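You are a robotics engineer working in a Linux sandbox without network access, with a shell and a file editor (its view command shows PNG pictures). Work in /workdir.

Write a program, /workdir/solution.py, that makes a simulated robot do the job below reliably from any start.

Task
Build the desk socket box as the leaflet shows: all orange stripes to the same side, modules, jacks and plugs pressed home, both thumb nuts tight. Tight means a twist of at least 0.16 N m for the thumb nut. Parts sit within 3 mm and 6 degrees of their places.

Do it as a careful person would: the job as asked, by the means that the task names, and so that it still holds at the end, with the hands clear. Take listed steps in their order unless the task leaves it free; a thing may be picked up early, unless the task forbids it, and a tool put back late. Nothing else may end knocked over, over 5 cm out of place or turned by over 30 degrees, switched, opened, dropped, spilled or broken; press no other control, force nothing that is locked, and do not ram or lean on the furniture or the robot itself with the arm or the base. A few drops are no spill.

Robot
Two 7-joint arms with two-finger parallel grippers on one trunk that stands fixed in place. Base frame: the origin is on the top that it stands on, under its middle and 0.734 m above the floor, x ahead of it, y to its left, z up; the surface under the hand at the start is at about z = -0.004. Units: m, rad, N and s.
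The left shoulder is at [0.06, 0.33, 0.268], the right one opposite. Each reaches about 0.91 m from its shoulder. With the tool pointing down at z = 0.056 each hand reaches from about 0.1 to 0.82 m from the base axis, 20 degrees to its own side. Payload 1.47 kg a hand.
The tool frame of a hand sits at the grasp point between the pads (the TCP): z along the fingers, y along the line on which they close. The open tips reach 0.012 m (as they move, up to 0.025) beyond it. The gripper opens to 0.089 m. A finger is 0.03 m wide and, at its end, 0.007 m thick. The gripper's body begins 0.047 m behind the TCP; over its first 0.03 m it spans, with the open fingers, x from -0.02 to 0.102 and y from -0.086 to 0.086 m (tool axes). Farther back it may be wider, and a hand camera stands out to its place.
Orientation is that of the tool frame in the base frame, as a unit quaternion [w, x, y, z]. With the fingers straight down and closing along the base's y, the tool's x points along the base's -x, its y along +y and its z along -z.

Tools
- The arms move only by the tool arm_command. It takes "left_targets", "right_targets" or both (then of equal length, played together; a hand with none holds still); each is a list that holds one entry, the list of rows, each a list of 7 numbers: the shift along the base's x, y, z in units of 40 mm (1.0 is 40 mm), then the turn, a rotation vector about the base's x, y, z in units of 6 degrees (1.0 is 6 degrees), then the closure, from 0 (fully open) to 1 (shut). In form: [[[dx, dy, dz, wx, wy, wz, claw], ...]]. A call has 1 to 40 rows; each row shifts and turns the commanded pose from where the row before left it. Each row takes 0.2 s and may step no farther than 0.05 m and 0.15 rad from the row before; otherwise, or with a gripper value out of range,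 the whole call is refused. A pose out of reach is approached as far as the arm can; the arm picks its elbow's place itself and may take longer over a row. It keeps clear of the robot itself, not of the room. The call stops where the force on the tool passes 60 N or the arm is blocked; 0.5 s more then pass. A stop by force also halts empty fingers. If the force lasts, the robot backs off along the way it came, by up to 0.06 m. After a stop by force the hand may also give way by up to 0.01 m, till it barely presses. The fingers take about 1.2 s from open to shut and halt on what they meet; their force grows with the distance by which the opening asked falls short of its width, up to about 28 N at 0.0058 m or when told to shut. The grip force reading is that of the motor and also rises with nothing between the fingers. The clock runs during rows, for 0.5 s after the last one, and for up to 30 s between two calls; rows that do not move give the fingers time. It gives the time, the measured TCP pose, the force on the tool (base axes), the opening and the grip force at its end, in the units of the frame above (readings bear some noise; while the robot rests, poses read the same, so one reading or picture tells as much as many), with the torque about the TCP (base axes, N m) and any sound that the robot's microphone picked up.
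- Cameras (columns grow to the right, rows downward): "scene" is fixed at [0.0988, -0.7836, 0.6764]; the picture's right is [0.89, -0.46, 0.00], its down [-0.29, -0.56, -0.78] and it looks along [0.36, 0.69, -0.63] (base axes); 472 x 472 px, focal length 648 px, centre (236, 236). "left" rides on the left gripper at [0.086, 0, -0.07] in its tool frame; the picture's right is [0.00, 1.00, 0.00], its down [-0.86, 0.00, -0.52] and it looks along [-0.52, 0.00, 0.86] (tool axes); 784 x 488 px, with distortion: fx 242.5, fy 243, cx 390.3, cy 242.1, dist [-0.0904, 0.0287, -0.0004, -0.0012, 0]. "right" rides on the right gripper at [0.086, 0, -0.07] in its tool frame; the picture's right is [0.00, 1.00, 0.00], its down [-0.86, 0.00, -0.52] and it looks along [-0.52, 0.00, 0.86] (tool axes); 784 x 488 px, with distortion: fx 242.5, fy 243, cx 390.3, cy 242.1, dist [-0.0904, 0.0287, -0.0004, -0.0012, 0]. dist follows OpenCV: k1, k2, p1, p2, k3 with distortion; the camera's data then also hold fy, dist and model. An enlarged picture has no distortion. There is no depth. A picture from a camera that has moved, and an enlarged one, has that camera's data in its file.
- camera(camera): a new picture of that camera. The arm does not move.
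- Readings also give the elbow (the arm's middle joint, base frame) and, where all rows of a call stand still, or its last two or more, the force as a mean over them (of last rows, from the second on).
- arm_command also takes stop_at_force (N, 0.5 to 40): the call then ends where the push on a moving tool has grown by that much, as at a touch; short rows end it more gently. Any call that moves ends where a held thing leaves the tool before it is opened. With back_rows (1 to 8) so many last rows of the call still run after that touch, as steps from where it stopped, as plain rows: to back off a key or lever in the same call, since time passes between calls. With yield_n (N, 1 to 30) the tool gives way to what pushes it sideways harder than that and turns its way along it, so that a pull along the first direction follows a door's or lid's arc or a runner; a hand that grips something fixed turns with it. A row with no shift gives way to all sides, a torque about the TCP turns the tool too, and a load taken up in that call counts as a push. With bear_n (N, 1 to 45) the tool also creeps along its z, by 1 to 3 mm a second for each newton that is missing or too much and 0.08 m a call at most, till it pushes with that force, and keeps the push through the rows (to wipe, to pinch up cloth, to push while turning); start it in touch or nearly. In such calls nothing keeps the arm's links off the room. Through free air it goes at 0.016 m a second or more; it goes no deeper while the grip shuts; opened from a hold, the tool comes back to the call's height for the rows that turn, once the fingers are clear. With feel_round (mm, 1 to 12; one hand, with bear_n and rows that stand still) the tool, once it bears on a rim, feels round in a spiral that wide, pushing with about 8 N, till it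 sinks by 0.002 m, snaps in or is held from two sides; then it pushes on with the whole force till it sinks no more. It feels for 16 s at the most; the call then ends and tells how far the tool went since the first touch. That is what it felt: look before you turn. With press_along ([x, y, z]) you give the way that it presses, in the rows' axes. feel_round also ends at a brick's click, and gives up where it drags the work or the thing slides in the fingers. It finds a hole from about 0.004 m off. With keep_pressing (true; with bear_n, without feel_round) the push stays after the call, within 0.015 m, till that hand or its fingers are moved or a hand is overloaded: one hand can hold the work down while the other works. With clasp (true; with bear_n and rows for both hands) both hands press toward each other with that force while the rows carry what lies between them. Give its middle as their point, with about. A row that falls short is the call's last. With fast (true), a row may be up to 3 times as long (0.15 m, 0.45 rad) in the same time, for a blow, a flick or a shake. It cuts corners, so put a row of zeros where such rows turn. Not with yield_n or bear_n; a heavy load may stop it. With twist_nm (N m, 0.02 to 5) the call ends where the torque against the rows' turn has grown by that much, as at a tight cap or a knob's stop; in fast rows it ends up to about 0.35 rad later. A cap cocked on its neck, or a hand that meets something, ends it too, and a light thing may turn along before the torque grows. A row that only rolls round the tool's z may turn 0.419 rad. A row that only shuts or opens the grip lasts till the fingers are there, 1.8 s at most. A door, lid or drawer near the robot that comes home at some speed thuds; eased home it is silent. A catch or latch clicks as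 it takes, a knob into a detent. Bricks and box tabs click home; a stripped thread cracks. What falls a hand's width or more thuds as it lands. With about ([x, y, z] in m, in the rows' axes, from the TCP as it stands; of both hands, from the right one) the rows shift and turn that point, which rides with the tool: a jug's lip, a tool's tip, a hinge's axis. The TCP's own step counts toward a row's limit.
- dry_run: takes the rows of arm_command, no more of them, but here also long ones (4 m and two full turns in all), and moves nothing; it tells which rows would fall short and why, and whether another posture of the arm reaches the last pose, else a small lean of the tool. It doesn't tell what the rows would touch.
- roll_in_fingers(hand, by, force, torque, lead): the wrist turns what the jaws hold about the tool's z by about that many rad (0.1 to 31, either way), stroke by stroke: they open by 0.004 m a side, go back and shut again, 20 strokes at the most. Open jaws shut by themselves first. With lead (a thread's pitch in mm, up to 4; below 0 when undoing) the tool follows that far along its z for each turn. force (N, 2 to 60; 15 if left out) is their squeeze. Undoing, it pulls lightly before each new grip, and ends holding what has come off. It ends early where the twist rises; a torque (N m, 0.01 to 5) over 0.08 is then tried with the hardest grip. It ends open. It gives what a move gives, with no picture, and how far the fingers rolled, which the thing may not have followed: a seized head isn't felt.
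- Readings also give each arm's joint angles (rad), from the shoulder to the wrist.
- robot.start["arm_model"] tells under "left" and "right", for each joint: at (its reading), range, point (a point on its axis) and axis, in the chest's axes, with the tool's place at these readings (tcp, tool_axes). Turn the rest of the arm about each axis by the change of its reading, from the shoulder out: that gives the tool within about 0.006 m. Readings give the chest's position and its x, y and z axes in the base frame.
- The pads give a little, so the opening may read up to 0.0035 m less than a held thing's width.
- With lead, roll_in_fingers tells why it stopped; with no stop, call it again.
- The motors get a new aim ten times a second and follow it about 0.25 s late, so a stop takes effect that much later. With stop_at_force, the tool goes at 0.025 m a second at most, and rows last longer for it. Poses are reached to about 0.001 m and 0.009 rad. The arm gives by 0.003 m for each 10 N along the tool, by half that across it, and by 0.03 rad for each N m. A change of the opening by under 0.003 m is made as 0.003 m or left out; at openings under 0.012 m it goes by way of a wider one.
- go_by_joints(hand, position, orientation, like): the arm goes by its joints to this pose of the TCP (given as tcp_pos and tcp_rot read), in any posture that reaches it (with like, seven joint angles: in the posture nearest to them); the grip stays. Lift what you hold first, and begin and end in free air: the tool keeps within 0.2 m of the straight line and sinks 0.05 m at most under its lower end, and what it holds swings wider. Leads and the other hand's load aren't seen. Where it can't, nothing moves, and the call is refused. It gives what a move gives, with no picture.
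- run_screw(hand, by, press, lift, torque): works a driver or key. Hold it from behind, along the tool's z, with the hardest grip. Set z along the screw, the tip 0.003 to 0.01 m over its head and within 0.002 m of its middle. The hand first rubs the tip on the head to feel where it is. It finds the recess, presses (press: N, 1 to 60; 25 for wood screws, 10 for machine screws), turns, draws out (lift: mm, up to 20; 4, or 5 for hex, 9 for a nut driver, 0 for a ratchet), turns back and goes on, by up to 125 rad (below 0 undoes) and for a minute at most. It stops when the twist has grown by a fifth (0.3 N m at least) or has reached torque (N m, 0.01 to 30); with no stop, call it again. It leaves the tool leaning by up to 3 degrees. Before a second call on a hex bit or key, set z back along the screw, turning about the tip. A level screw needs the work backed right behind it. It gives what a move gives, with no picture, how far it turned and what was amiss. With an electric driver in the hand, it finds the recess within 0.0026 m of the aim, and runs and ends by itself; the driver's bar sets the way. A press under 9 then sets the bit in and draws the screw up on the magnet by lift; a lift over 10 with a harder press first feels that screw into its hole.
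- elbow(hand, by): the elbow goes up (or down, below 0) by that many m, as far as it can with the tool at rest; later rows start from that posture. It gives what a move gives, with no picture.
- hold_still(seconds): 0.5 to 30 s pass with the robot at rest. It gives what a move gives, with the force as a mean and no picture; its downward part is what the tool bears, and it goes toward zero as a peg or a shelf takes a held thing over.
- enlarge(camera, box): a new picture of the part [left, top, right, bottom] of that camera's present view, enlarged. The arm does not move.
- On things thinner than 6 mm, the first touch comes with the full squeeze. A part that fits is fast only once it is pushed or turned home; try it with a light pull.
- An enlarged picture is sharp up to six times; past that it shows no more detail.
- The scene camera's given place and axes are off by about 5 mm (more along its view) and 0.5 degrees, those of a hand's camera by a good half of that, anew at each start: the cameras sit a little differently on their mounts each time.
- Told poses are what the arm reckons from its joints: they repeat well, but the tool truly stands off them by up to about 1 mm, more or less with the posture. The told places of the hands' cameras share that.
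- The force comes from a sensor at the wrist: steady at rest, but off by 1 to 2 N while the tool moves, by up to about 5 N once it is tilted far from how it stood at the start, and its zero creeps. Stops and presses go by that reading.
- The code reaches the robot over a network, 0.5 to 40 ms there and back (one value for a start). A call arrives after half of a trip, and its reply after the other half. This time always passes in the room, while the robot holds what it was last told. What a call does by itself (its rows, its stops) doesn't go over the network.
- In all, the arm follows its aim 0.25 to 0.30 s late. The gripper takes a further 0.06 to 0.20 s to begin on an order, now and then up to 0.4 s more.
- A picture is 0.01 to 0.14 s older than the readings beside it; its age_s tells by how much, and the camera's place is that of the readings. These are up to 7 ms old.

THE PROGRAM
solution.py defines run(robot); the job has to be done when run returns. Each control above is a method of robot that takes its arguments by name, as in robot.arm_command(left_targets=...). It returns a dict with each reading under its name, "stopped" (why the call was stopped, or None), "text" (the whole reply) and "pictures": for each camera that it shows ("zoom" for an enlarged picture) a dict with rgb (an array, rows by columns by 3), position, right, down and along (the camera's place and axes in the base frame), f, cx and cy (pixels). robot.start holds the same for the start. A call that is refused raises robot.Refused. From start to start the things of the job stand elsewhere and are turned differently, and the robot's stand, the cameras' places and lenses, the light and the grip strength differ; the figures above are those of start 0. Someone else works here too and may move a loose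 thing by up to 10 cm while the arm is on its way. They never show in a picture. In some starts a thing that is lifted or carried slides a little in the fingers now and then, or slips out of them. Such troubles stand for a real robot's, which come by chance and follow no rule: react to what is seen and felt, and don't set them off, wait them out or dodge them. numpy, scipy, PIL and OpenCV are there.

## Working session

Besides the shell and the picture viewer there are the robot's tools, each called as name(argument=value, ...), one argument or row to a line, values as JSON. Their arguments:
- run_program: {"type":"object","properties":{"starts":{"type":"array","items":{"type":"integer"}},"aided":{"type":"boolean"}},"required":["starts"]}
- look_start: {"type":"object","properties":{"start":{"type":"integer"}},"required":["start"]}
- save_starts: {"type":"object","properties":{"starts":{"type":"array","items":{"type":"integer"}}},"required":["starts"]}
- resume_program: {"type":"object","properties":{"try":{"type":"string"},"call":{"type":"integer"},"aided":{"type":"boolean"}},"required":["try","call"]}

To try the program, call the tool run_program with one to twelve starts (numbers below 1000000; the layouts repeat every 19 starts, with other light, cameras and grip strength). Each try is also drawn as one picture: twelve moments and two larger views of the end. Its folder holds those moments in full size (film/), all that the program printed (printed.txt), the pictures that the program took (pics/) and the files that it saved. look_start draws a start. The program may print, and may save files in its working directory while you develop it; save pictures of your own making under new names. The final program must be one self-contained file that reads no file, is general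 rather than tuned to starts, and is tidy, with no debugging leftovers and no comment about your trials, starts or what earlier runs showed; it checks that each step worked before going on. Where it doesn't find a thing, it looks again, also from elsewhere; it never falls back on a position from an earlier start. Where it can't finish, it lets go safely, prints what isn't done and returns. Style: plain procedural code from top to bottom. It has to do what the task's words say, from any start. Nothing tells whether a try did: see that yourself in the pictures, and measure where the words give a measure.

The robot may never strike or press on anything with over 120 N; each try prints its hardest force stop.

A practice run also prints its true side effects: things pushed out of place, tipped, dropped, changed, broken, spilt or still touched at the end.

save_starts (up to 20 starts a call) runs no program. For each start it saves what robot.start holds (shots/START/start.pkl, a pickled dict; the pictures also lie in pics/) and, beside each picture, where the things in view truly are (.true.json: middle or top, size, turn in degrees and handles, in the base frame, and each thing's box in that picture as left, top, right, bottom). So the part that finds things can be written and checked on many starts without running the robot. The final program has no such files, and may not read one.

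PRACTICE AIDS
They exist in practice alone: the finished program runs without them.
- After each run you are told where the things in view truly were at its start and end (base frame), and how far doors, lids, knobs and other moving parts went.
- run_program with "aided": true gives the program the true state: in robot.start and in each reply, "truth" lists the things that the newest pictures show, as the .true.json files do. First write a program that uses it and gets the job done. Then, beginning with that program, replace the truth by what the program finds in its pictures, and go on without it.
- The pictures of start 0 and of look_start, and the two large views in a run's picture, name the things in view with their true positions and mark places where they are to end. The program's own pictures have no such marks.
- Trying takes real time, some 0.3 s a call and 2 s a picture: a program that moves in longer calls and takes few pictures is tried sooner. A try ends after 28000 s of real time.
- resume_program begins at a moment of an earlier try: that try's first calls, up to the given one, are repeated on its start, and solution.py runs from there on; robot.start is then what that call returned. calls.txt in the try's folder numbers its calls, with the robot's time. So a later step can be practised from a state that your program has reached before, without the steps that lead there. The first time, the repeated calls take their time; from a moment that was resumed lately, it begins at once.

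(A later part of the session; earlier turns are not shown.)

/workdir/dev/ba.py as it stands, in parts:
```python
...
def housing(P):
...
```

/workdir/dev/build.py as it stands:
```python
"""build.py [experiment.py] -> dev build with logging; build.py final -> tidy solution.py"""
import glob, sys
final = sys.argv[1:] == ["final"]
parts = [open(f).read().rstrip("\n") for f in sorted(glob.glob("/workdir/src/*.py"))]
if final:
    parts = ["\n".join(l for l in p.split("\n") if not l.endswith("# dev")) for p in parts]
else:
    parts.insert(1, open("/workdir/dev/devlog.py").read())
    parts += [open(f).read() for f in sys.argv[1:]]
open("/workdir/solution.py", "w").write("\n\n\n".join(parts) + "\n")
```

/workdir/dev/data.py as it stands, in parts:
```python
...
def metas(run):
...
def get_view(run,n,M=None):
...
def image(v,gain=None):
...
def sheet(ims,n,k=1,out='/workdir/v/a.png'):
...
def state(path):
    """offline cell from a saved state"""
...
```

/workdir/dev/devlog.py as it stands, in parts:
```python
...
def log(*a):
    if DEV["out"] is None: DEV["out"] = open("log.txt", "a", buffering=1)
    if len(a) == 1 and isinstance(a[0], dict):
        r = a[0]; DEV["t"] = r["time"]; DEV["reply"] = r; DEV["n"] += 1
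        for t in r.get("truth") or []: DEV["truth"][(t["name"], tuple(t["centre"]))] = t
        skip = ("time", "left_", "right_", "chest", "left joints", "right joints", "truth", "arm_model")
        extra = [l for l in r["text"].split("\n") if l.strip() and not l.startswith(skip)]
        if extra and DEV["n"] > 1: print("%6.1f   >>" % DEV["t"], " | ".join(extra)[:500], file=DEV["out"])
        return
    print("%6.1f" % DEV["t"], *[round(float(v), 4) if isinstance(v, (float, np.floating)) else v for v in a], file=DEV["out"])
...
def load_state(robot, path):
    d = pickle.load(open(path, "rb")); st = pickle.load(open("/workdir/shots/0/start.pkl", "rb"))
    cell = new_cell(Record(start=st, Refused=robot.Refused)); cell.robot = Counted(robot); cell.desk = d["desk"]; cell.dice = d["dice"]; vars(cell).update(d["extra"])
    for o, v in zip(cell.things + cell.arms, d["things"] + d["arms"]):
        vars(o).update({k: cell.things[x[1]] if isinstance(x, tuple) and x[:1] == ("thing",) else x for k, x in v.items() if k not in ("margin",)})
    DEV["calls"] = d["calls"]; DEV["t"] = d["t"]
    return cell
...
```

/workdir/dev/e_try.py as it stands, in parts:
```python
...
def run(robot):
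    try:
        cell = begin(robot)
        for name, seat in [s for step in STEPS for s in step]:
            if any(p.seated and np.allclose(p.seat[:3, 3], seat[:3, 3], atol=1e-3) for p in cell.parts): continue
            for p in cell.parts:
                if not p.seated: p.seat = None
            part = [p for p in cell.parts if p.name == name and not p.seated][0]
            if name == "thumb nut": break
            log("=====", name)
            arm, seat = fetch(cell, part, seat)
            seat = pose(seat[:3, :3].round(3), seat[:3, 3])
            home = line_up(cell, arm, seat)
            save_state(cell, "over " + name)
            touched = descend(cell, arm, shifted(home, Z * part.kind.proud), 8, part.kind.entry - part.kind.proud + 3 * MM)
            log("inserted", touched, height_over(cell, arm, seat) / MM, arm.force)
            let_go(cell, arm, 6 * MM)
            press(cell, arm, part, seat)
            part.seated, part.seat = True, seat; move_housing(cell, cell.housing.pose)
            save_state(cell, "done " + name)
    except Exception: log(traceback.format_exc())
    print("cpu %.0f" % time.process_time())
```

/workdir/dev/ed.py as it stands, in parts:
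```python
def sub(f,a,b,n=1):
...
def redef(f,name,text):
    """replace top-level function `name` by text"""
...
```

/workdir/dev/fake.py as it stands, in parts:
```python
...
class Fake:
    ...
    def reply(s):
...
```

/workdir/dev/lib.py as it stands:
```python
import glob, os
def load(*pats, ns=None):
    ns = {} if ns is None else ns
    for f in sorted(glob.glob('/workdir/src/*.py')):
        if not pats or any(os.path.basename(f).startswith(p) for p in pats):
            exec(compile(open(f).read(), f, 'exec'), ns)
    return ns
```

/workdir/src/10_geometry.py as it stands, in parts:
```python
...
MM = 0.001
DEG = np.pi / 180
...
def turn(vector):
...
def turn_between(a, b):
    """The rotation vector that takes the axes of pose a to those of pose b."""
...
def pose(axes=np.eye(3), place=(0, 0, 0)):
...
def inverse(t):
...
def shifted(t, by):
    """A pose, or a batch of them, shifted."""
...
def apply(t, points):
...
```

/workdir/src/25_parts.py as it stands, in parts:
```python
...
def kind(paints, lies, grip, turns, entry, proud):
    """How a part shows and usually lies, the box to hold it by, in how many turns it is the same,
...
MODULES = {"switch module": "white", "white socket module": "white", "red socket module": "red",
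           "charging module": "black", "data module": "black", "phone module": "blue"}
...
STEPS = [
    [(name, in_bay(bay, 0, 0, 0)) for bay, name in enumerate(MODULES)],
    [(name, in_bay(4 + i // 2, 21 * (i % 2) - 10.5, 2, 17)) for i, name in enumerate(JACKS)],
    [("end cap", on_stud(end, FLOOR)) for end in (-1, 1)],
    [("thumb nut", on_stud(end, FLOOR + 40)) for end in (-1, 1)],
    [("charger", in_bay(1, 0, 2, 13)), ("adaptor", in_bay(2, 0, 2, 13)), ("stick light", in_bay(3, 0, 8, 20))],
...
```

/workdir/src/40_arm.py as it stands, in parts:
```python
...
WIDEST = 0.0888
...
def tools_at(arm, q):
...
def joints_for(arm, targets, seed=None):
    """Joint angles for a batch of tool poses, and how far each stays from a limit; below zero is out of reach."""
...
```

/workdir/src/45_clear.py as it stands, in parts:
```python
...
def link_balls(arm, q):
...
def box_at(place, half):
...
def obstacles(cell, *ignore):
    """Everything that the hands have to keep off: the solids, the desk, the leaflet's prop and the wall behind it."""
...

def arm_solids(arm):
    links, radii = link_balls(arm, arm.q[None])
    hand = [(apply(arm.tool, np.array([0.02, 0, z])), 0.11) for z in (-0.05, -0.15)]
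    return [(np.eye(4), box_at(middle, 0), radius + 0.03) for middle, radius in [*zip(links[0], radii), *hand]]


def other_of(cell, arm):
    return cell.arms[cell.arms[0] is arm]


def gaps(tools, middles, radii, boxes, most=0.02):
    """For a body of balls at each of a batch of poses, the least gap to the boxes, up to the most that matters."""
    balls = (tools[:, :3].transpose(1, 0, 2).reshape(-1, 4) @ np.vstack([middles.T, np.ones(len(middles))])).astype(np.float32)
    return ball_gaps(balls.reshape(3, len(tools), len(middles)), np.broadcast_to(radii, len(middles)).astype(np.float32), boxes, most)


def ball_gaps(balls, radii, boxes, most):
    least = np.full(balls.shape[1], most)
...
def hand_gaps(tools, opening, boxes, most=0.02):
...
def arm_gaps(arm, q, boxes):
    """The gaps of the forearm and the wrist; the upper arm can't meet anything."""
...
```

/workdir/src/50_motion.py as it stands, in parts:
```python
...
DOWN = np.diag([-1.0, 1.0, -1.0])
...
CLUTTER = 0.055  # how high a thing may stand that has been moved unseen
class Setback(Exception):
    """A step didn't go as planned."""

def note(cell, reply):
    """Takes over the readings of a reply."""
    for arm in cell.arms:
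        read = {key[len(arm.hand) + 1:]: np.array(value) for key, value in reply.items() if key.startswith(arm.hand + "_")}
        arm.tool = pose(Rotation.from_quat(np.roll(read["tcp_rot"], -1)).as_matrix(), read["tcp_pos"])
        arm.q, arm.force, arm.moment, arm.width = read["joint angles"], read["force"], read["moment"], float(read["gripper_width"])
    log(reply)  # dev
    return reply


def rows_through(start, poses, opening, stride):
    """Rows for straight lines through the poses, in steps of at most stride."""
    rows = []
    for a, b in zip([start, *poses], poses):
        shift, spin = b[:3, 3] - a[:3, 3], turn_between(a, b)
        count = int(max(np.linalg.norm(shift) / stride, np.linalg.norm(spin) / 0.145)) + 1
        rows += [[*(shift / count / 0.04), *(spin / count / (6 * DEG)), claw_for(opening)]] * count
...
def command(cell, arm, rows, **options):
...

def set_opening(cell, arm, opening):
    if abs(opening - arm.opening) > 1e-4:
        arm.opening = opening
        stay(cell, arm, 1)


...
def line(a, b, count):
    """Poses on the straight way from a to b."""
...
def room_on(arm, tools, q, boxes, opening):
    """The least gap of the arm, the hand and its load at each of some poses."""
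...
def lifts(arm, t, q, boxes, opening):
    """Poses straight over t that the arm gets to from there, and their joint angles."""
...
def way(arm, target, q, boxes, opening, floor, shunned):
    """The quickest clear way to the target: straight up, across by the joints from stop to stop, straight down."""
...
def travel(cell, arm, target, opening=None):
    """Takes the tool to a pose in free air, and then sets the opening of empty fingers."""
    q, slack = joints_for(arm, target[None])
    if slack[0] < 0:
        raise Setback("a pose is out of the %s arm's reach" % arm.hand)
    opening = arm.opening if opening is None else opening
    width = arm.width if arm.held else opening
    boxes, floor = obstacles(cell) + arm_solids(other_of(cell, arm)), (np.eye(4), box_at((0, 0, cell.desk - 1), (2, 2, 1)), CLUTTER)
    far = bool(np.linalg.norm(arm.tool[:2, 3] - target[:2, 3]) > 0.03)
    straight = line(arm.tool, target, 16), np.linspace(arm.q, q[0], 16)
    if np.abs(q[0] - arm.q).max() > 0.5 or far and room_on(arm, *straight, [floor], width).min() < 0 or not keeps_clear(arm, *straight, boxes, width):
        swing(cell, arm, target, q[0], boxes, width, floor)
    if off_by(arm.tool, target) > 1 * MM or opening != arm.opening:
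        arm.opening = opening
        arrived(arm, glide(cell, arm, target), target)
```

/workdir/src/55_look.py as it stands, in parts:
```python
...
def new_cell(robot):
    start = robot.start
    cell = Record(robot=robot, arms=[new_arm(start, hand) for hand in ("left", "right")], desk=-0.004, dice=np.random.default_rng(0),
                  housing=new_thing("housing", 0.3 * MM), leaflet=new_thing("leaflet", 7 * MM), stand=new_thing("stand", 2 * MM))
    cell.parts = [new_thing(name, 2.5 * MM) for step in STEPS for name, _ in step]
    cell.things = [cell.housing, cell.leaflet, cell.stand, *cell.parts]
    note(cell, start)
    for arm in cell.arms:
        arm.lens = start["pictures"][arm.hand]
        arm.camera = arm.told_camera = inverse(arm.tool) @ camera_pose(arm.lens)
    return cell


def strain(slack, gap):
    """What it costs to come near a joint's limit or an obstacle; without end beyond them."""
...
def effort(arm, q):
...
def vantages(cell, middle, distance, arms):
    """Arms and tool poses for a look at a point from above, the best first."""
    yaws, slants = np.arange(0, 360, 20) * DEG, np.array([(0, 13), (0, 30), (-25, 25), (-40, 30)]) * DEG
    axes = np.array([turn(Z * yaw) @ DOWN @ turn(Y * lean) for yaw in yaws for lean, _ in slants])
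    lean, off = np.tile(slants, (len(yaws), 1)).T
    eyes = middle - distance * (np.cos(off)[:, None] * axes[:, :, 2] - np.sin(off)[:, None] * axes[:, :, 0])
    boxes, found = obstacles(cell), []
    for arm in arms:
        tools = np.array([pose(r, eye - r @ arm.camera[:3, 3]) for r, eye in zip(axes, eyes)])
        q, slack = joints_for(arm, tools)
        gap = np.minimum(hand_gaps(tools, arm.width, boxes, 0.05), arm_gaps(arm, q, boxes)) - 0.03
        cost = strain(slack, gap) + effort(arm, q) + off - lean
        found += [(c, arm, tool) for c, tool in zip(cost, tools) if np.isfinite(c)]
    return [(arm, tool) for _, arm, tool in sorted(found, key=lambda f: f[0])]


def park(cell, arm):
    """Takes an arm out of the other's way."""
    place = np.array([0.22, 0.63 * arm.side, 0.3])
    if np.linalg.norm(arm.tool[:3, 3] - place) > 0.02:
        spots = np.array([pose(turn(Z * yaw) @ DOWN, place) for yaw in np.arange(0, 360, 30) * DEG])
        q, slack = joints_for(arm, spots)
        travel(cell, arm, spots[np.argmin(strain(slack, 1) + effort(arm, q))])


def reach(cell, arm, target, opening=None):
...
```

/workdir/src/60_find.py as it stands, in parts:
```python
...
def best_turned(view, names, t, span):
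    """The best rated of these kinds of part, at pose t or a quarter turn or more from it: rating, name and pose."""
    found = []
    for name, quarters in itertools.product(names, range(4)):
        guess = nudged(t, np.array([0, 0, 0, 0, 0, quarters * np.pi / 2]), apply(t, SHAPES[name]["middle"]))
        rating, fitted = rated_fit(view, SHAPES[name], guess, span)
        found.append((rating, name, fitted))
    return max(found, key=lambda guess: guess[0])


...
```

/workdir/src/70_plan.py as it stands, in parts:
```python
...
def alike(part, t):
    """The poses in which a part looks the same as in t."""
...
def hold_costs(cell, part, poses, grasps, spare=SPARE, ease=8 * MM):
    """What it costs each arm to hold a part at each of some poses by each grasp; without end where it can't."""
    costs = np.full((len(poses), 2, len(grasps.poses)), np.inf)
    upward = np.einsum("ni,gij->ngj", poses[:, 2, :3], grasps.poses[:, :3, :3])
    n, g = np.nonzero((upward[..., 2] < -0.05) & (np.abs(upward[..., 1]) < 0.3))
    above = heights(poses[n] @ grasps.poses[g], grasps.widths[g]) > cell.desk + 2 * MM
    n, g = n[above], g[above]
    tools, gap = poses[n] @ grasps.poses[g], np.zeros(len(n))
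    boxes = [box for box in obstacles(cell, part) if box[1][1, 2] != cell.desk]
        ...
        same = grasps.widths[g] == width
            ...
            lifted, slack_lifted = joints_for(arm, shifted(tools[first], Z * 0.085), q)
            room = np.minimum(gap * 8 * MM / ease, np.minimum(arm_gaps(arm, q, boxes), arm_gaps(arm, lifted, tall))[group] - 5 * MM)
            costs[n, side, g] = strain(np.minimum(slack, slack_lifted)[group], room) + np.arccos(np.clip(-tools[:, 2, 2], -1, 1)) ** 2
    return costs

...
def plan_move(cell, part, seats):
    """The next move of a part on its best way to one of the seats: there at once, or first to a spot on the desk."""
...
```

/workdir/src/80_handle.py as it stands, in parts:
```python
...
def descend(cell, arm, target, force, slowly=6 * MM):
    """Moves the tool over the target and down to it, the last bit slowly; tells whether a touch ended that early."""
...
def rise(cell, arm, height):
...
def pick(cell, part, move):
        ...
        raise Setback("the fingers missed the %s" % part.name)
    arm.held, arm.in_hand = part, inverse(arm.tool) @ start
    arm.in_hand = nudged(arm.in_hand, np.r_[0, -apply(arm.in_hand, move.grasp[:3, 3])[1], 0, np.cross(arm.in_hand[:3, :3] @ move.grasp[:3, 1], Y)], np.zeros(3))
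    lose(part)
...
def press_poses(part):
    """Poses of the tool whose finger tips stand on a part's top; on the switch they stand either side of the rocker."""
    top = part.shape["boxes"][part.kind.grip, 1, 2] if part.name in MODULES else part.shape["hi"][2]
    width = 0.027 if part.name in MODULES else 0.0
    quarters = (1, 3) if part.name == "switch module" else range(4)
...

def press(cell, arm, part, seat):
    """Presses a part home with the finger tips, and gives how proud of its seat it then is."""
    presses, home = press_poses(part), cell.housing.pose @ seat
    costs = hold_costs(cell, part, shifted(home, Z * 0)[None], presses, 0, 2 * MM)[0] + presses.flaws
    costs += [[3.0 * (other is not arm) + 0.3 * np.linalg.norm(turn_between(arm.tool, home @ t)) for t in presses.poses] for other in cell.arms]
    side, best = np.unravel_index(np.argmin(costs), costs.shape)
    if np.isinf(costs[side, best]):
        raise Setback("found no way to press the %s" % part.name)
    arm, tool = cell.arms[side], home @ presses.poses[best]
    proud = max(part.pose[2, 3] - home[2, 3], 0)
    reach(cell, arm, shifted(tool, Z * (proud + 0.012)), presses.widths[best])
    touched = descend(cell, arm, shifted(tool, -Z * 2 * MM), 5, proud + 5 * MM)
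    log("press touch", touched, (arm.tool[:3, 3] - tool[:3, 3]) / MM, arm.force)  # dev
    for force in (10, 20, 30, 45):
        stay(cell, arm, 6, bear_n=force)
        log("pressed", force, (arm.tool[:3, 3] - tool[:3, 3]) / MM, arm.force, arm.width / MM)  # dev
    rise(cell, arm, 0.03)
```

```bash
cd /workdir && dev/L 016 150 170 | grep -v -e plan -e STATE -e "pressed [12]0"
```

```text
 198.1   >> stops so far: 1, the hardest at 60 N
 200.8   >> stops so far: 1, the hardest at 60 N
 203.0   >> stops so far: 1, the hardest at 60 N
 203.0 inspect charging module -> charging module 0.7745 [ 0.167 -0.015  0.183] [0.034 0.015 0.013]
 207.2   >> stops so far: 1, the hardest at 60 N
 209.0   >> stops so far: 1, the hardest at 60 N
 209.0 gripped charging module 44.9 of 45.0 off [-0.123 -0.079  0.833] [-0.181  0.164  0.183] [-0.2  0.2  0.6] 26.6
 210.3   >> stops so far: 1, the hardest at 60 N
 210.3 load charging module 0.8159 [ 0.049  0.004 -0.068] [ 0.152 -0.286 -0.152]
 211.1   >> stops so far: 1, the hardest at 60 N
 213.2   >> stops so far: 1, the hardest at 60 N
 213.9   >> stops so far: 1, the hardest at 60 N
 215.1   >> stops so far: 1, the hardest at 60 N
 215.1 load charging module 0.7918 [ 0.115  0.055 -0.109] [-0.065  0.05  -0.009]
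 215.1 seat seen 0.8771 [ 0.325 -0.721  0.189] 0.0167
 216.2   >> stops so far: 1, the hardest at 60 N
 220.3   >> stops so far: 1, the hardest at 60 N
 220.3 inserted False [-0.578 -0.639  5.548] [ 0.   0.1 -0.1]
 221.7   >> stops so far: 1, the hardest at 60 N
 222.6   >> stops so far: 1, the hardest at 60 N
 223.8   >> stops so far: 1, the hardest at 60 N
 226.4   >> stops so far: 1, the hardest at 60 N | stopped in row 11 (left hand): the force on the tool changed by as much as was asked; the commanded pose now lies on th
 226.4 press touch True [0.389 0.272 1.763] [0.  0.  0.7]
 228.2   >> heard: snap | stops so far: 1, the hardest at 60 N
 230.4   >> stops so far: 1, the hardest at 60 N
 232.1   >> stops so far: 1, the hardest at 60 N
 232.1 pressed 30 [ 2.789 -0.628  0.463] [-4.  10.4 29.9] 24.6
 233.8   >> stops so far: 1, the hardest at 60 N
 233.8 pressed 45 [ 3.389 -1.028  0.163] [-7.2 15.4 45. ] 25.7
 235.2   >> stops so far: 1, the hardest at 60 N | stopped in row 3 (left hand): the held thing left the tool; the commanded pose is now the measured one
 236.2   >> stops so far: 1, the hardest at 60 N
 236.2 ===== data module
 237.3   >> stops so far: 1, the hardest at 60 N
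 239.3   >> stops so far: 1, the hardest at 60 N
 241.0   >> stops so far: 1, the hardest at 60 N
 243.3   >> stops so far: 1, the hardest at 60 N
 245.3   >> stops so far: 1, the hardest at 60 N
 246.5   >> stops so far: 1, the hardest at 60 N
 246.5 inspect data module -> data module 0.9442 [-0.044 -0.026  0.176] [-0.039  0.036  0.013]
 251.5   >> stops so far: 1, the hardest at 60 N
 253.3   >> stops so far: 1, the hardest at 60 N
 253.3 gripped data module 44.9 of 45.0 off [-0.147  0.057 -0.273] [-0.168  0.048 -0.363] [-0.3 -0.1  0.4] 27.4
 254.8   >> stops so far: 1, the hardest at 60 N
 254.8 load data module 0.99 [-0.141 -0.031  0.241] [ 0.095 -0.196  0.093]
 256.4   >> stops so far: 1, the hardest at 60 N
 259.4   >> stops so far: 1, the hardest at 60 N
 260.1   >> stops so far: 1, the hardest at 60 N
 261.0   >> stops so far: 1, the hardest at 60 N
 261.0 load data module 0.9696 [-0.004  0.004 -0.015] [ 0.03  -0.028  0.04 ]
 261.0 seat seen 0.8593 [-0.964 -0.285 -0.078] 0.056
 262.2   >> stops so far: 1, the hardest at 60 N
 266.3   >> stops so far: 1, the hardest at 60 N
 266.3 inserted False [-0.26   0.406  5.893] [ 0.2 -0.5  0. ]
 267.2   >> stops so far: 1, the hardest at 60 N
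 268.5   >> stops so far: 1, the hardest at 60 N
 271.3   >> stops so far: 1, the hardest at 60 N
 272.2   >> stops so far: 1, the hardest at 60 N
 275.0   >> stops so far: 1, the hardest at 60 N
 277.5   >> stops so far: 1, the hardest at 60 N
 278.9   >> stops so far: 1, the hardest at 60 N
 281.6   >> stops so far: 1, the hardest at 60 N | stopped in row 11 (left hand): the force on the tool changed by as much as was asked; the commanded pose now lies on th
 281.6 press touch True [0.39  0.117 1.841] [-0.2  0.3  1.1]
 283.4   >> stops so far: 1, the hardest at 60 N
 285.9   >> heard: snap | stops so far: 1, the hardest at 60 N
 287.6   >> stops so far: 1, the hardest at 60 N
 287.6 pressed 30 [ 3.39  -0.983  0.441] [-2.5 10.7 29.7] 25.0
 289.3   >> stops so far: 1, the hardest at 60 N
 289.3 pressed 45 [ 4.09  -1.183  0.241] [-4.7 17.1 45. ] 25.7
 290.2   >> stops so far: 1, the hardest at 60 N | stopped in row 2 (left hand): the held thing left the tool; the commanded pose is now the measured one
 291.2   >> stops so far: 1, the hardest at 60 N
 291.2 ===== phone module
 292.3   >> stops so far: 1, the hardest at 60 N
 294.4   >> stops so far: 1, the hardest at 60 N
 295.6   >> stops so far: 1, the hardest at 60 N
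 295.6 inspect phone module -> phone module 0.9718 [ 0.041 -0.106  0.213] [-0.159 -0.    -0.055]
 303.5   >> stops so far: 1, the hardest at 60 N
 305.3   >> stops so far: 1, the hardest at 60 N
 305.3 gripped phone module 44.9 of 45.0 off [0.719 0.11  0.502] [ 0.325 -0.123  0.134] [-0.1  0.1  0.2] 27.5
 306.6   >> stops so far: 1, the hardest at 60 N
 306.6 load phone module 0.9456 [ 0.295  0.083 -0.136] [ 0.135 -0.246 -0.117]
 307.4   >> stops so far: 1, the hardest at 60 N
 310.1   >> stops so far: 1, the hardest at 60 N
 311.6   >> stops so far: 1, the hardest at 60 N
 312.7   >> stops so far: 1, the hardest at 60 N
 312.7 load phone module 0.9495 [ 0.109 -0.038 -0.11 ] [0.086 0.091 0.02 ]
 312.7 seat seen 0.8768 [ 1.152  0.016 -0.104] -0.0853
 313.9   >> stops so far: 1, the hardest at 60 N
 318.0   >> stops so far: 1, the hardest at 60 N
 318.0 inserted False [-0.215  0.474  5.829] [-0.4  0.3  0.1]
 318.9   >> stops so far: 1, the hardest at 60 N
 319.8   >> stops so far: 1, the hardest at 60 N
 321.1   >> stops so far: 1, the hardest at 60 N
 324.0   >> stops so far: 1, the hardest at 60 N | stopped in row 11 (left hand): the force on the tool changed by as much as was asked; the commanded pose now lies on th
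 324.0 press touch True [-0.271 -1.429  1.745] [-0.1  0.4  1. ]
 325.7   >> stops so far: 1, the hardest at 60 N
 327.4   >> heard: snap | stops so far: 1, the hardest at 60 N
 329.6   >> stops so far: 1, the hardest at 60 N
 329.6 pressed 30 [ 2.329 -2.329 -0.055] [-3.9 12.6 30.8] 28.5
 331.4   >> stops so far: 1, the hardest at 60 N | stopped in row 6 (left hand): the held thing left the tool; the commanded pose is now the measured one
 331.4 pressed 45 [ 3.829 -3.729  0.545] [-1.3  1.2  2.1] 27.3
 332.5   >> stops so far: 1, the hardest at 60 N
 333.5   >> stops so far: 1, the hardest at 60 N
 333.5 ===== yellow jack
 338.4   >> stops so far: 1, the hardest at 60 N
 340.2   >> stops so far: 1, the hardest at 60 N
 341.4   >> stops so far: 1, the hardest at 60 N
 341.4 inspect yellow jack -> yellow jack 0.8148 [ 0.612 -0.495  0.474] [-0.322 -0.174  0.208]
 345.7   >> stops so far: 1, the hardest at 60 N
 347.1   >> stops so far: 1, the hardest at 60 N
 347.1 gripped yellow jack 19.1 of 19.0 off [ 0.111 -0.532 -0.288] [ 0.035 -0.173  0.157] [-0.8  0.   0.1] 27.6
 348.4   >> stops so far: 1, the hardest at 60 N
 348.4 load yellow jack 0.716 [-0.147 -0.064  0.026] [-0.033 -0.067 -0.015]
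 348.4 Traceback (most recent call last):
  File "solution.py", line 1708, in run
    arm, seat = fetch(cell, part, seat)
                ~~~~~^^^^^^^^^^^^^^^^^^
  File "solution.py", line 1696, in fetch
    put_down(cell, move.arm, move.goal)
    ~~~~~~~~^^^^^^^^^^^^^^^^^^^^^^^^^^^
  File "solution.py", line 1590, in put_down
    reach(cell, arm, shifted(spot, Z * 0.05) @ inverse(arm.in_hand))
    ~~~~~^^^^^^^^^^^^^^^^^^^^^^^^^^^^^^^^^^^^^^^^^^^^^^^^^^^^^^^^^^^
  File "solution.py", line 1030, in reach
    travel(cell, arm, target, opening)
    ~~~~~~^^^^^^^^^^^^^^^^^^^^^^^^^^^^
  File "solution.py", line 919, in travel
    swing(cell, arm, target, q[0], boxes, width, floor)
    ~~~~~^^^^^^^^^^^^^^^^^^^^^^^^^^^^^^^^^^^^^^^^^^^^^^
  File "solution.py", line 894, in swing
    stops, joints = way(arm, target, q, boxes, width, floor, shunned)
                    ~~~^^^^^^^^^^^^^^^^^^^^^^^^^^^^^^^^^^^^^^^^^^^^^^
  File "solution.py", line 877, in way
    raise Setback("found no clear way for the %s arm" % arm.hand)
<run_path>.Setback: found no clear way for the left arm
```

```bash
cd /workdir && sed -i 's/skip = ("time", /skip = ("stops so far", "time", /' dev/devlog.py && grep -v -e blob -e '  check' -e '  long' -e picture -e 'N$' runs/016_start1/log.txt | sed 's/stops so far: 1, the hardest at 60 N//' | awk '$1<198' | cut -c1-260 | grep -v -e STATE -e travel
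```

```text
   0.0 RESUMED /workdir/runs/013_start1/state/0037.pkl 56.6 56.6
  56.6   >> 1.70 times; it has an f, cx and cy of its own
  57.6 ===== switch module
  57.6 plan switch module 0.4455 direct 0.4455 here 0.2227 there 0.2227
  68.2 inspect switch module -> switch module 0.7528 [ 0.039  0.2   -0.054] [ 0.117 -0.043  0.001]
  74.0 gripped switch module 44.9 of 45.0 off [ 0.134  0.46  -0.143] [-0.081  0.004  0.086] [-0.1 -0.6 -0.1] 27.5
  75.3 load switch module 0.8496 [-0.45  -0.068 -0.051] [ 0.091 -0.276 -0.05 ]
  81.7 load switch module 0.9228 [ 0.204 -0.01  -0.189] [0.164 0.354 0.075]
  81.7 seat seen 0.9542 [0.302 0.386 0.572] 0.1346
  86.9 inserted False [-0.448  0.347  5.615] [ 0.2 -0.2 -0.7]
  96.0   >> stopped in row 11 (right hand): the force on the tool changed by as much as was asked; the commanded pose now lies on the row's line, as far along as the tool got
  96.0 press touch True [0.769 0.512 1.788] [0.2 0.1 0.5]
  97.7 pressed 10 [1.569 0.812 1.488] [-1.5 -1.4 10.2] 27.7
 100.1   >> heard: snap
 100.1 pressed 20 [1.669 2.212 0.488] [-3.6 -5.2 19.1] 24.6
 102.4 pressed 30 [2.469 4.112 0.488] [-6.9 -8.1 31.9] 26.1
 104.8 pressed 45 [2.769 3.712 0.488] [-12.8 -15.6  48.7] 23.8
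 106.2   >> stopped in row 3 (right hand): the held thing left the tool; the commanded pose is now the measured one
 107.2 ===== white socket module
 107.2 plan white socket module 0.4454 direct 0.4454 here 0.2228 there 0.2227
 112.3 inspect white socket module -> white socket module 0.8735 [ 0.047  0.042 -0.04 ] [ 0.1   -0.072  0.017]
 117.4 gripped white socket module 44.9 of 45.0 off [-0.26  -0.417  0.103] [-0.107 -0.005 -0.217] [ 0.1 -0.3  0.3] 27.3
 118.7 load white socket module 0.9748 [ 0.127  0.004 -0.066] [-0.212  0.028  0.019]
 122.7 load white socket module 0.9859 [ 0.091  0.037 -0.068] [-0.068  0.073 -0.053]
 122.7 seat seen 0.9741 [0.7   1.524 0.157] -0.1582
 126.4   >> stopped in row 11 (right hand): the force on the tool changed by as much as was asked; the commanded pose now lies on the row's line, as far along as the tool got
 126.4 inserted True [-0.143  0.188 21.303] [-0.1 -0.1 -0.1]
 134.2   >> stopped in row 20 (right hand): the force on the tool changed by as much as was asked; the commanded pose now lies on the row's line, as far along as the tool got
 134.2 press touch True [0.49  0.489 1.431] [ 0.  -0.3  0.3]
 135.9   >> heard: snap
 135.9 pressed 10 [0.69  1.089 0.331] [-1.2 -3.2 10. ] 27.3
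 137.6 pressed 20 [1.19  0.989 0.131] [-4.3 -7.5 20.5] 28.1
 139.8 pressed 30 [ 2.79   0.889 -0.569] [ -4.  -10.   27.8] 30.0
 141.5 pressed 45 [3.49  0.989 0.031] [ -7.4 -16.8  43.6] 25.0
 143.0   >> stopped in row 3 (right hand): the held thing left the tool; the commanded pose is now the measured one
 144.0 ===== red socket module
 144.0 plan red socket module 3.059 direct 3.8103 here 0.3087 there 0.2227
 155.1 SETBACK the red socket module isn't where it was
 155.1 plan red socket module 0.4454 direct 0.4454 here 0.2227 there 0.2227
 162.0 inspect red socket module -> red socket module 0.9016 [ 0.172 -0.087  0.259] [-0.15  -0.041  0.011]
 169.9 gripped red socket module 44.9 of 45.0 off [ 0.012  0.425 -0.09 ] [-0.061 -0.021 -0.06 ] [-0.2  0.3  0.2] 26.9
 171.2 load red socket module 0.9036 [0.107 0.074 0.295] [ 0.203 -0.146  0.05 ]
 175.8 load red socket module 0.9153 [-0.132  0.02   0.107] [-0.051 -0.058 -0.052]
 175.8 seat seen 0.869 [ 0.777  0.573 -0.021] -0.122
 181.1 inserted False [0.122 0.16  6.086] [-0.2  0.2 -0.3]
 187.2   >> stopped in row 10 (left hand): the force on the tool changed by as much as was asked; the commanded pose now lies on the row's line, as far along as the tool got
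 187.2 press touch True [-0.237 -0.407  2.253] [-0.1  0.1  0.5]
 189.0   >> heard: snap
 189.0 pressed 10 [ 0.363 -1.007  0.653] [-3.3  3.5  9.5] 27.7
 191.3 pressed 20 [ 2.963 -1.807 -0.747] [-1.4  5.  17.3] 35.5
 193.1 pressed 30 [ 3.263 -2.007  0.753] [-5.   8.5 30.6] 25.0
 195.5 pressed 45 [ 4.063 -2.407  0.553] [-8.6 16.7 45.5] 26.1
 196.1   >>  | stopped in row 1 (left hand): the force on the tool passed its limit at 60 N (the readings are from after the stop); the commanded pose is now the measured one
 197.1 ===== charging module
 197.1 plan charging module 0.4456 direct 0.4456 here 0.2229 there 0.2227
```

```bash
cd /workdir && grep -e STATE -e "plan yel" runs/016_start1/log.txt | tail -3; tail -42 runs/016_start1/log.txt | grep travel; cat > /tmp/t.py <<'E'
exec(open('/workdir/dev/data.py').read())
c=state(sorted(glob.glob('/workdir/runs/016_start1/state/*.pkl'))[-1]); L,R=c.arms
floor=(np.eye(4), box_at((0, 0, c.desk - 1), (2, 2, 1)), CLUTTER)
p=c.parts[6]; m=plan_move(c,p,c.housing.pose@alike(p,STEPS[1][0][1])); A=m.arm
A.tool=shifted(m.start@m.grasp,Z*0.05); A.q=joints_for(A,A.tool[None])[0][0]; A.held=p; A.in_hand=inverse(m.grasp); A.width=m.width; p.pose=None
tool=shifted(m.goal@m.grasp,Z*0.05); q,s=joints_for(A,tool[None]); print(A.hand,A.tool,A.q,tool,q,s,R.tool[:3,3])
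boxes=obstacles(c)+arm_solids(other_of(c,A))
for t,qq in ((A.tool,A.q),(tool,q[0])):
    u=lifts(A,t,qq,boxes,m.width); print(len(u[0]),room_on(A,*u,[floor],m.width),room_on(A,*u,boxes,m.width))
print(way(A,tool,q[0],boxes,m.width,floor,[]))
E
python3 /tmp/t.py
```

```text
 313.9 STATE over phone module call 206
 333.5 STATE done phone module call 217
 333.5 plan yellow jack 7.1086 direct 9.7066 here 0.8187 there 0.373
 340.2 travel left 3 level 0.1068 planned [ 0.197  0.835  0.     1.158 -0.21   1.633 -0.385] off 0.0065
    travel(cell, arm, target, opening)
  File "solution.py", line 919, in travel
left [[ 0.704 -0.582 -0.407  0.611]
 [-0.502 -0.813  0.293  0.274]
 [-0.502 -0.002 -0.865  0.083]
 [ 0.     0.     0.     1.   ]] [ 0.195  0.861  0.     1.183 -0.21   1.583 -0.375] [[ 0.289  0.864  0.413  0.245]
 [ 0.495 -0.504  0.708 -0.049]
 [ 0.819  0.    -0.574  0.079]
 [ 0.     0.     0.     1.   ]] [[ 1.424  0.637  0.     1.745 -0.538  1.595  2.697]] [0.358] [ 0.22  -0.63   0.299]
13 [-0.005  0.01   0.02   0.02   0.02   0.02   0.02   0.02   0.02   0.02   0.02   0.02   0.02 ] [0.02 0.02 0.02 0.02 0.02 0.02 0.02 0.02 0.02 0.02 0.02 0.02 0.02]
1 [-0.005] [-0.018]Traceback (most recent call last):
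  File "/tmp/t.py", line 10, in <module>
    print(way(A,tool,q[0],boxes,m.width,floor,[]))
          ~~~^^^^^^^^^^^^^^^^^^^^^^^^^^^^^^^^^^^^
  File "/workdir/src/50_motion.py", line 130, in way
    raise Setback("found no clear way for the %s arm" % arm.hand)
Setback: found no clear way for the left arm
```

```bash
cd /workdir && python3 - <<'E'
exec(open('dev/ed.py').read())
# the parked other arm as an obstacle in planning
sub('45','''def arm_solids(arm):
    links, radii = link_balls(arm, arm.q[None])
    hand = [(apply(arm.tool, np.array([0.02, 0, z])), 0.11) for z in (-0.05, -0.15)]''','''def arm_solids(arm, q):
    links, radii = link_balls(arm, q[None])
    hand = [(apply(tools_at(arm, q[None])[0], np.array([0.02, 0, z])), 0.11) for z in (-0.05, -0.15)]''')
sub('45','''def other_of(cell, arm):
    return cell.arms[cell.arms[0] is arm]
''','''def other_of(cell, arm):
    return cell.arms[cell.arms[0] is arm]


def parking_spots(arm):
    return np.array([pose(turn(Z * yaw) @ DOWN, (0.22, 0.63 * arm.side, 0.3)) for yaw in np.arange(0, 360, 30) * DEG])


def parked_solids(arm):
    return arm_solids(arm, joints_for(arm, parking_spots(arm)[:1])[0][0])
''')
sub('50','obstacles(cell) + arm_solids(other_of(cell, arm)), (np','obstacles(cell) + arm_solids(other, other.q), (np')
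sub('50','''    width = arm.width if arm.held else opening
''','''    width, other = arm.width if arm.held else opening, other_of(cell, arm)
''')
redef('55','park','''
def park(cell, arm):
    """Takes an arm out of the other's way."""
    spots = parking_spots(arm)
    if np.linalg.norm(arm.tool[:3, 3] - spots[0, :3, 3]) > 0.02:
        q, slack = joints_for(arm, spots)
        travel(cell, arm, spots[np.argmin(strain(slack, 1) + effort(arm, q))])
''')
sub('55','''    boxes, found = obstacles(cell), []
    for arm in arms:
''','''    found = []
    for arm in arms:
        boxes = obstacles(cell) + parked_solids(other_of(cell, arm))
''')
sub('70','''            room = np.minimum(gap * 8 * MM / ease, np.minimum(arm_gaps(arm, q, boxes), arm_gaps(arm, lifted, tall))[group] - 5 * MM)
''','''            other = parked_solids(other_of(cell, arm))
            apart = np.min([arm_gaps(arm, q, boxes + other), arm_gaps(arm, lifted, tall + other), hand_gaps(tools[first], WIDEST, other)], 0)
            room = np.minimum(gap * 8 * MM / ease, apart[group] - 5 * MM)
''')
redef('50','note','''
def note(cell, reply):
    """Takes over the readings of a reply, and what was heard."""
    for arm in cell.arms:
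        read = {key[len(arm.hand) + 1:]: np.array(value) for key, value in reply.items() if key.startswith(arm.hand + "_")}
        arm.tool = pose(Rotation.from_quat(np.roll(read["tcp_rot"], -1)).as_matrix(), read["tcp_pos"])
        arm.q, arm.force, arm.moment, arm.width = read["joint angles"], read["force"], read["moment"], float(read["gripper_width"])
    cell.heard += "".join(line for line in reply["text"].splitlines() if line.startswith("heard"))
    log(reply)  # dev
    for arm in cell.arms:
        if arm.held and arm.width < arm.grip_width - 6 * MM:
            part, arm.held = arm.held, None
            part.last_seen = arm.tool[:3, 3] * (1, 1, 0)
            raise Setback("the %s slipped out of the fingers" % part.name)
    return reply
''')
sub('55','desk=-0.004, dice','desk=-0.004, heard="", dice')
sub('50','''def set_opening(''','''def nudge(cell, arm, shift, stride, **options):
    """Shifts the commanded pose, wherever a load has pushed the tool."""
    return command(cell, arm, rows_through(pose(), [pose(place=shift)], arm.opening, stride), **options)


def set_opening(''')
sub('80','    arm.held, arm.in_hand = part, inverse(arm.tool) @ start\n','    arm.held, arm.in_hand, arm.grip_width = part, inverse(arm.tool) @ start, arm.width\n')
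sub('80','width = 0.027 if part.name in MODULES else 0.0','width = 0.028 if part.name == "switch module" else 0.0')
redef('80','press','''
def press(cell, arm, part, seat):
    """Presses a part home with the finger tips, harder and harder till it snaps in; gives how proud of its seat it then is."""
    presses, home = press_poses(part), cell.housing.pose @ seat
    costs = hold_costs(cell, part, home[None], presses, 0, 2 * MM)[0] + presses.flaws
    costs += [[3.0 * (other is not arm) + 0.3 * np.linalg.norm(turn_between(arm.tool, home @ t)) for t in presses.poses] for other in cell.arms]
    side, best = np.unravel_index(np.argmin(costs), costs.shape)
    if np.isinf(costs[side, best]):
        raise Setback("found no way to press the %s" % part.name)
    arm, tool = cell.arms[side], home @ presses.poses[best]
    proud = max(part.pose[2, 3] - home[2, 3], 0)
    reach(cell, arm, shifted(tool, Z * (proud + 0.012)), presses.widths[best])
    unloaded, pushed = arm.force, np.zeros(3)
    touched = descend(cell, arm, shifted(tool, -Z * 2 * MM), 4, proud + 5 * MM)
    log("press touch", touched, (arm.tool[:3, 3] - tool[:3, 3]) / MM, arm.force - unloaded)  # dev
    for _ in range(12):
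        force = arm.force - unloaded
        if force[2] > 44:
            break
        step = force * (0.25 * MM, 0.25 * MM, 0) - Z * 3 * MM
        nudge(cell, arm, step, 1.3 * MM)
        pushed += step
        log("pressed", (arm.tool[:3, 3] - tool[:3, 3]) / MM, arm.force - unloaded, arm.width / MM, pushed / MM)  # dev
    nudge(cell, arm, -pushed * (1, 1, 0.8), 2.5 * MM)
    log("eased", (arm.tool[:3, 3] - tool[:3, 3]) / MM, arm.force - unloaded, arm.width / MM)  # dev
    rise(cell, arm, 0.03)
''')
sub('dev/e_try.py','''shifted(home, Z * part.kind.proud), 8,''','''shifted(home, Z * part.kind.proud), 12,''')
sub('dev/e_try.py','''            press(cell, arm, part, seat)''','''            if name != "end cap": press(cell, arm, part, seat)''')
sub('dev/devlog.py','cell.dice = d["dice"]; vars','cell.dice = d["dice"]; vars')
E
python3 dev/build.py dev/e_try.py; grep -n "done data" runs/016_start1/log.txt
```

```text
221: 291.2 STATE done data module call 190
```

resume_program(
  try="016_start1",
  call=190,
)

```text
start 1: the program ran to its end; ended at 786 s after 342 calls; force stops 2, the hardest at 60 N; side effects: box end is still touched; picture: runs/017_start1/film.png
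truly, at the start (base frame, m): socket housing middle [0.335, -0.025, 0.026], turned -101.0 degrees; end cap middle [0.086, -0.188, 0.019], turned -5.0 degrees; end cap middle [0.161, -0.197, 0.019], turned -3.0 degrees; switch module middle [0.293, 0.284, 0.017], turned 110.0 degrees; socket module middle [0.204, 0.065, 0.015], turned -52.0 degrees; socket module middle [0.372, 0.437, 0.015], turned -97.0 degrees; charging module middle [0.556, 0.492, 0.015], turned 1.0 degrees; data module middle [0.368, 0.245, 0.015], turned 2.0 degrees; phone module middle [0.455, 0.218, 0.015], turned -120.0 degrees; network jack middle [0.597, 0.283, 0.007], turned 143.0 degrees; network jack middle [0.503, 0.375, 0.007], turned 51.0 degrees; network jack middle [0.125, 0.004, 0.007], turned -27.0 degrees; network jack middle [0.503, 0.138, 0.007], turned -63.0 degrees; tablet charger middle [0.429, -0.076, 0.012], turned -165.0 degrees; power adaptor middle [0.277, -0.294, 0.014], turned 64.0 degrees; stick light middle [0.384, -0.334, 0.038], turned -92.0 degrees
truly, at the end (base frame, m): socket housing middle [0.337, -0.024, 0.026], turned -101.0 degrees; end cap middle [0.085, -0.188, 0.099], turned -5.0 degrees; end cap middle [0.369, 0.143, 0.063], turned 79.0 degrees; switch module middle [0.359, 0.094, 0.039], turned -101.0 degrees; socket module middle [0.35, 0.047, 0.037], turned -101.0 degrees; socket module middle [0.341, 0.0, 0.037], turned -101.0 degrees; charging module middle [0.332, -0.048, 0.037], turned -101.0 degrees; data module middle [0.323, -0.095, 0.037], turned -101.0 degrees; phone module middle [0.315, -0.142, 0.037], turned -101.0 degrees; network jack middle [0.327, -0.085, 0.05], turned -101.0 degrees; network jack middle [0.323, -0.105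, 0.05], turned 79.0 degrees; network jack middle [0.318, -0.132, 0.05], turned -101.0 degrees; network jack middle [0.315, -0.153, 0.05], turned -101.0 degrees; tablet charger middle [0.429, -0.076, 0.012], turned -165.0 degrees; power adaptor middle [0.277, -0.294, 0.014], turned 64.0 degrees; stick light middle [0.384, -0.334, 0.038], turned -92.0 degrees
cpu 60
```

```bash
cd /workdir && cat > dev/L <<'E'
#!/bin/bash
# L run [n] [width]: tail of the log without the noise
sed -e 's/stops so far: [0-9]*, the hardest at [0-9]* N//; s/; the commanded pose.*//; s/: the force on the tool changed by as much as was asked/ TOUCH/; s/ ([a-z]* hand)//; s/  */ /g' /workdir/runs/$1*/log.txt | grep -v -e blob -e ' check' -e ' long' -e picture -e ' travel ' -e '>> *$' | cut -c1-${3:-160} | tail -${2:-40}
E
dev/L 017 400 130 | grep -v -e inspect -e gripped -e "STATE over" -e "load " | awk '$1<440 || $1>640'
```

```text
 0.0 RESUMED /workdir/runs/016_start1/state/0190.pkl 291.2 291.2
 292.2 ===== phone module
 292.2 plan phone module 0.4454 direct 0.4454 here 0.2227 there 0.2227
 311.8 seat seen 0.8598 [1.135 0.438 0.136] -0.1043
 313.6 seat seen 0.8308 [ 0.09 -0.107 -0.103] 0.0076
 318.9 inserted False [-0.331 0.292 5.995] [-0.1 0.6 0. ]
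 324.7 >> stopped in row 10 TOUCH
 324.7 press touch True [-0.144 0.356 1.453] [-0.3 0.1 0.7]
 325.8 pressed [-0.144 -0.344 1.353] [-1.6 2.1 6.1] 0.0 [-0.075 0.025 -3. ]
 326.9 pressed [-0.044 -0.544 1.153] [-2.3 3.8 10.8] 0.0 [-0.475 0.55 -6. ]
 328.1 >> heard: snap
 328.1 pressed [-0.144 0.056 0.153] [-2.7 4.4 14. ] 0.0 [-1.05 1.5 -9. ]
 329.2 pressed [-0.244 0.156 0.053] [-2.7 4.4 18.2] 0.0 [ -1.725 2.6 -12. ]
 330.3 pressed [-0.244 0.356 0.053] [-2.1 3.6 22. ] 0.0 [ -2.4 3.7 -15. ]
 331.4 pressed [-0.344 0.356 -0.047] [-2.8 4.7 26.6] 0.0 [ -2.925 4.6 -18. ]
 332.5 pressed [-0.344 0.456 -0.047] [-3.4 5.6 31.1] 0.0 [ -3.625 5.775 -21. ]
 333.6 pressed [-0.444 0.556 -0.047] [-2.8 4.3 34.2] 0.0 [ -4.475 7.175 -24. ]
 334.7 pressed [-0.544 0.456 -0.047] [-2.9 4.5 36.9] 0.0 [ -5.175 8.25 -27. ]
 335.9 pressed [-0.544 0.456 -0.047] [-3.7 5.6 41.7] 0.0 [ -5.9 9.375 -30. ]
 337.0 pressed [-0.644 0.656 -0.047] [-3.2 4.5 45.6] 0.0 [ -6.825 10.775 -33. ]
 339.9 eased [-0.144 -0.044 0.253] [-3.1 3.8 11.1] 0.0
 342.0 STATE done phone module call 229
 342.0 ===== yellow jack
 342.0 plan yellow jack 7.3764 direct 9.7055 here 0.8187 there 0.373
 368.5 >> stopped in row 15 TOUCH
 368.5 put down yellow jack True 1.8066 [0. 0.2 1.2]
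 370.7 plan yellow jack 1.0535 direct 1.0535 here 0.373 there 0.373
 395.9 seat seen 0.9313 [-0.964 -0.605 -0.236] 0.1499
 399.8 inserted False [-0.094 -0.033 7.103] [ 1.2 -0.8 1.6]
 415.0 >> stopped in row 9 TOUCH
 415.0 press touch True [ 0.422 -0.334 6.489] [ 0.3 -0.1 0.2]
 416.1 pressed [ 0.422 -0.434 6.089] [-0.4 0.4 4.8] 0.0 [ 0.075 -0.025 -3. ]
 417.2 pressed [ 0.922 -0.534 5.389] [-1.2 1.9 8.6] 0.0 [-0.025 0.075 -6. ]
 418.4 pressed [ 0.722 -0.434 4.289] [-0.5 2.3 11.3] 0.0 [-0.325 0.55 -9. ]
 419.5 >> heard: snap
 419.5 pressed [ 0.022 -0.134 0.389] [-1.6 1.8 9.5] 0.0 [ -0.45 1.125 -12. ]
 420.6 pressed [ 0.022 -0.034 0.289] [-2.8 4.3 16.2] 0.0 [ -0.85 1.575 -15. ]
 421.7 pressed [ 0.022 -0.034 0.289] [-3.2 4.7 19.1] 0.0 [ -1.55 2.65 -18. ]
 422.8 pressed [-0.078 0.066 0.289] [-2.8 3. 22.6] 0.0 [ -2.35 3.825 -21. ]
 423.9 pressed [-0.078 0.166 0.189] [-3.2 4.1 27.9] 0.0 [ -3.05 4.575 -24. ]
 425.0 pressed [-0.178 0.166 0.189] [-3. 5.2 32.7] 0.0 [ -3.85 5.6 -27. ]
 426.1 pressed [-0.178 0.166 0.089] [-3.5 5.9 37.8] 0.0 [ -4.6 6.9 -30. ]
 427.3 pressed [-0.278 0.266 0.089] [-3.5 5.1 41.9] 0.0 [ -5.475 8.375 -33. ]
 428.4 pressed [-0.278 0.366 0.089] [-4.3 6.1 47. ] 0.0 [ -6.35 9.65 -36. ]
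 431.5 eased [0.122 0.266 0.489] [-0.8 -1.8 2.6] 0.0
 434.4 STATE done yellow jack call 289
 434.4 ===== green jack
 434.4 plan green jack 7.5077 direct 11.2615 here 0.9769 there 0.6607
 640.1 refused it found no way there; nothing moved left from [0.493 0.157 0.141] [ 0.176 -0.023 0.002 2.524 1.576 0.667 -2.269] t
 650.0 >> stopped in row 15 TOUCH
 650.0 put down red jack True 0.2192 [-0.1 0.3 1.1]
 652.2 plan red jack 1.2027 direct 1.2027 here 0.373 there 0.6541
 673.9 seat seen 0.8669 [-0.005 0.086 -0.009] 0.0185
 675.6 seat seen 0.8522 [ 0.175 -0.044 0.045] -0.0307
 679.6 inserted False [0.748 0.062 9.408] [-0.7 1.3 4.6]
 685.0 >> stopped in row 7 TOUCH
 685.0 press touch True [ 1.344 -0.318 11.318] [-0.1 0.1 1.1]
 686.1 pressed [ 1.544 -0.618 10.718] [-0.5 1.1 4.6] 0.0 [-0.025 0.025 -3. ]
 687.2 pressed [0.544 0.082 6.518] [-0.4 0. 3. ] 0.0 [-0.15 0.3 -6. ]
 688.3 pressed [ 1.444 -0.518 5.918] [-0.9 1.8 6.8] 0.0 [-0.25 0.3 -9. ]
 689.4 pressed [ 1.244 -0.418 4.918] [-0.2 2.3 9.6] 0.0 [ -0.475 0.75 -12. ]
 690.5 pressed [ 1.544 -0.618 4.418] [-1.5 2.8 12.9] 0.0 [ -0.525 1.325 -15. ]
 691.7 pressed [ 1.444 -0.618 4.118] [-2.2 3.6 17.5] 0.0 [ -0.9 2.025 -18. ]
 693.0 >> heard: snap | stopped in row 3: the force on the tool passed its limit at 60 N (the readings are from after the stop)
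 693.0 pressed [ 1.044 -0.318 0.018] [-0.1 -0.2 0.6] 0.0 [ -1.45 2.925 -21. ]
 694.1 pressed [ 1.044 -0.418 0.018] [-0.8 1.4 4.3] 0.0 [ -1.475 2.875 -24. ]
 695.2 pressed [ 1.044 -0.418 -0.082] [-1.6 2.3 9.1] 0.0 [ -1.675 3.225 -27. ]
 696.3 pressed [ 1.144 -0.418 -0.282] [-3. 5. 14.2] 0.0 [ -2.075 3.8 -30. ]
 697.4 pressed [ 0.944 -0.318 -0.382] [-2.4 3.8 17.3] 0.0 [ -2.825 5.05 -33. ]
 698.5 pressed [ 1.044 -0.018 -0.682] [-2.5 4.3 21.8] 0.0 [ -3.425 6. -36. ]
 701.5 eased [ 2.344 -3.218 14.118] [ 0.1 0. -0.2] 0.0
 703.6 STATE done red jack call 476
 703.6 ===== end cap
 703.6 plan end cap 2.68 direct 6.759 here 0.1835 there 0.2697
 728.5 >> stopped in row 15 TOUCH
 728.5 put down end cap True 0.232 [-0.4 0.5 0.2]
 730.9 plan end cap 0.3776 direct 0.3776 here 0.1079 there 0.2476
 756.1 seat seen 0.9934 [-1.016 -1.066 -0.795] -0.0103
 757.8 seat seen 0.9858 [ 0.1 0.016 -0.069] 0.0617
 762.8 >> stopped in row 17 TOUCH
 762.8 inserted True [-0.895 0.457 40.683] [ 0.1 -0.2 0.8]
 766.2 STATE done end cap call 518
 766.2 ===== end cap
 766.2 plan end cap 5.1513 direct inf here 2.2863 there 0.2697
 785.8 refused it found no way there; nothing moved left from [ 0.086 -0.177 0.127] [ 1.253 0.147 0.077 2.573 -0.677 -0.319 0.391]
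 785.8 Traceback (most recent call last):
 File "solution.py", line 1737, in run
 arm, seat = fetch(cell, part, seat)
 ~~~~~^^^^^^^^^^^^^^^^^^
 File "solution.py", line 1725, in fetch
 put_down(cell, move.arm, move.goal)
 ~~~~~~~~^^^^^^^^^^^^^^^^^^^^^^^^^^^
 File "solution.py", line 1611, in put_down
 reach(cell, arm, shifted(spot, Z * 0.05) @ inverse(arm.in_hand))
 ~~~~~^^^^^^^^^^^^^^^^^^^^^^^^^^^^^^^^^^^^^^^^^^^^^^^^^^^^^^^^^^^
 File "solution.py", line 1049, in reach
 travel(cell, arm, target, opening)
 ~~~~~~^^^^^^^^^^^^^^^^^^^^^^^^^^^^
 File "solution.py", line 938, in travel
 swing(cell, arm, target, q[0], boxes, width, floor)
 ~~~~~^^^^^^^^^^^^^^^^^^^^^^^^^^^^^^^^^^^^^^^^^^^^^^
 File "solution.py", line 913, in swing
 stops, joints = way(arm, target, q, boxes, width, floor, shunned)
 ~~~^^^^^^^^^^^^^^^^^^^^^^^^^^^^^^^^^^^^^^^^^^^^^^
 File "solution.py", line 896, in way
 raise Setback("found no clear way for the %s arm" % arm.hand)
<run_path>.Setback: found no clear way for the left arm
```

```bash
cd /workdir && grep -e picture -e "seat seen" -e load runs/017_start1/log.txt | awk '$1>745 && $1<770'; ls runs/017_start1/film; python3 - <<'E'
import cv2,glob,numpy as np
z=sorted(glob.glob('/workdir/runs/017_start1/z/*.jpg')); print(len(z))
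E
```

```text
 750.1   picture 64 right
 750.1 load end cap 0.8053 [-0.436  0.004 -0.168] [-0.083  0.546  0.084]
 756.1   picture 65 right
 756.1 load end cap 0.9295 [0.102 0.029 0.015] [ 0.009 -0.899  0.007]
 756.1   picture 66 right
 756.1 seat seen 0.9934 [-1.016 -1.066 -0.795] -0.0103
 757.8   picture 67 right
 757.8 load end cap 0.9253 [ 0.023 -0.028 -0.024] [ 0.021 -0.004  0.042]
 757.8   picture 68 right
 757.8 seat seen 0.9858 [ 0.1    0.016 -0.069] 0.0617
00_57s.png
01_81s.png
02_106s.png
03_134s.png
04_168s.png
05_209s.png
06_275s.png
07_340s.png
08_422s.png
09_521s.png
10_645s.png
11_786s.png
71
```

```bash
cd /workdir && python3 - <<'E'
exec(open('dev/data.py').read())
r='runs/017_start1'; M=metas(r)
ims=[image(get_view(r,n,M)) for n in (64,67,68,70)]
sheet(ims,2,0.9)
E
```

```text
(no output)
```

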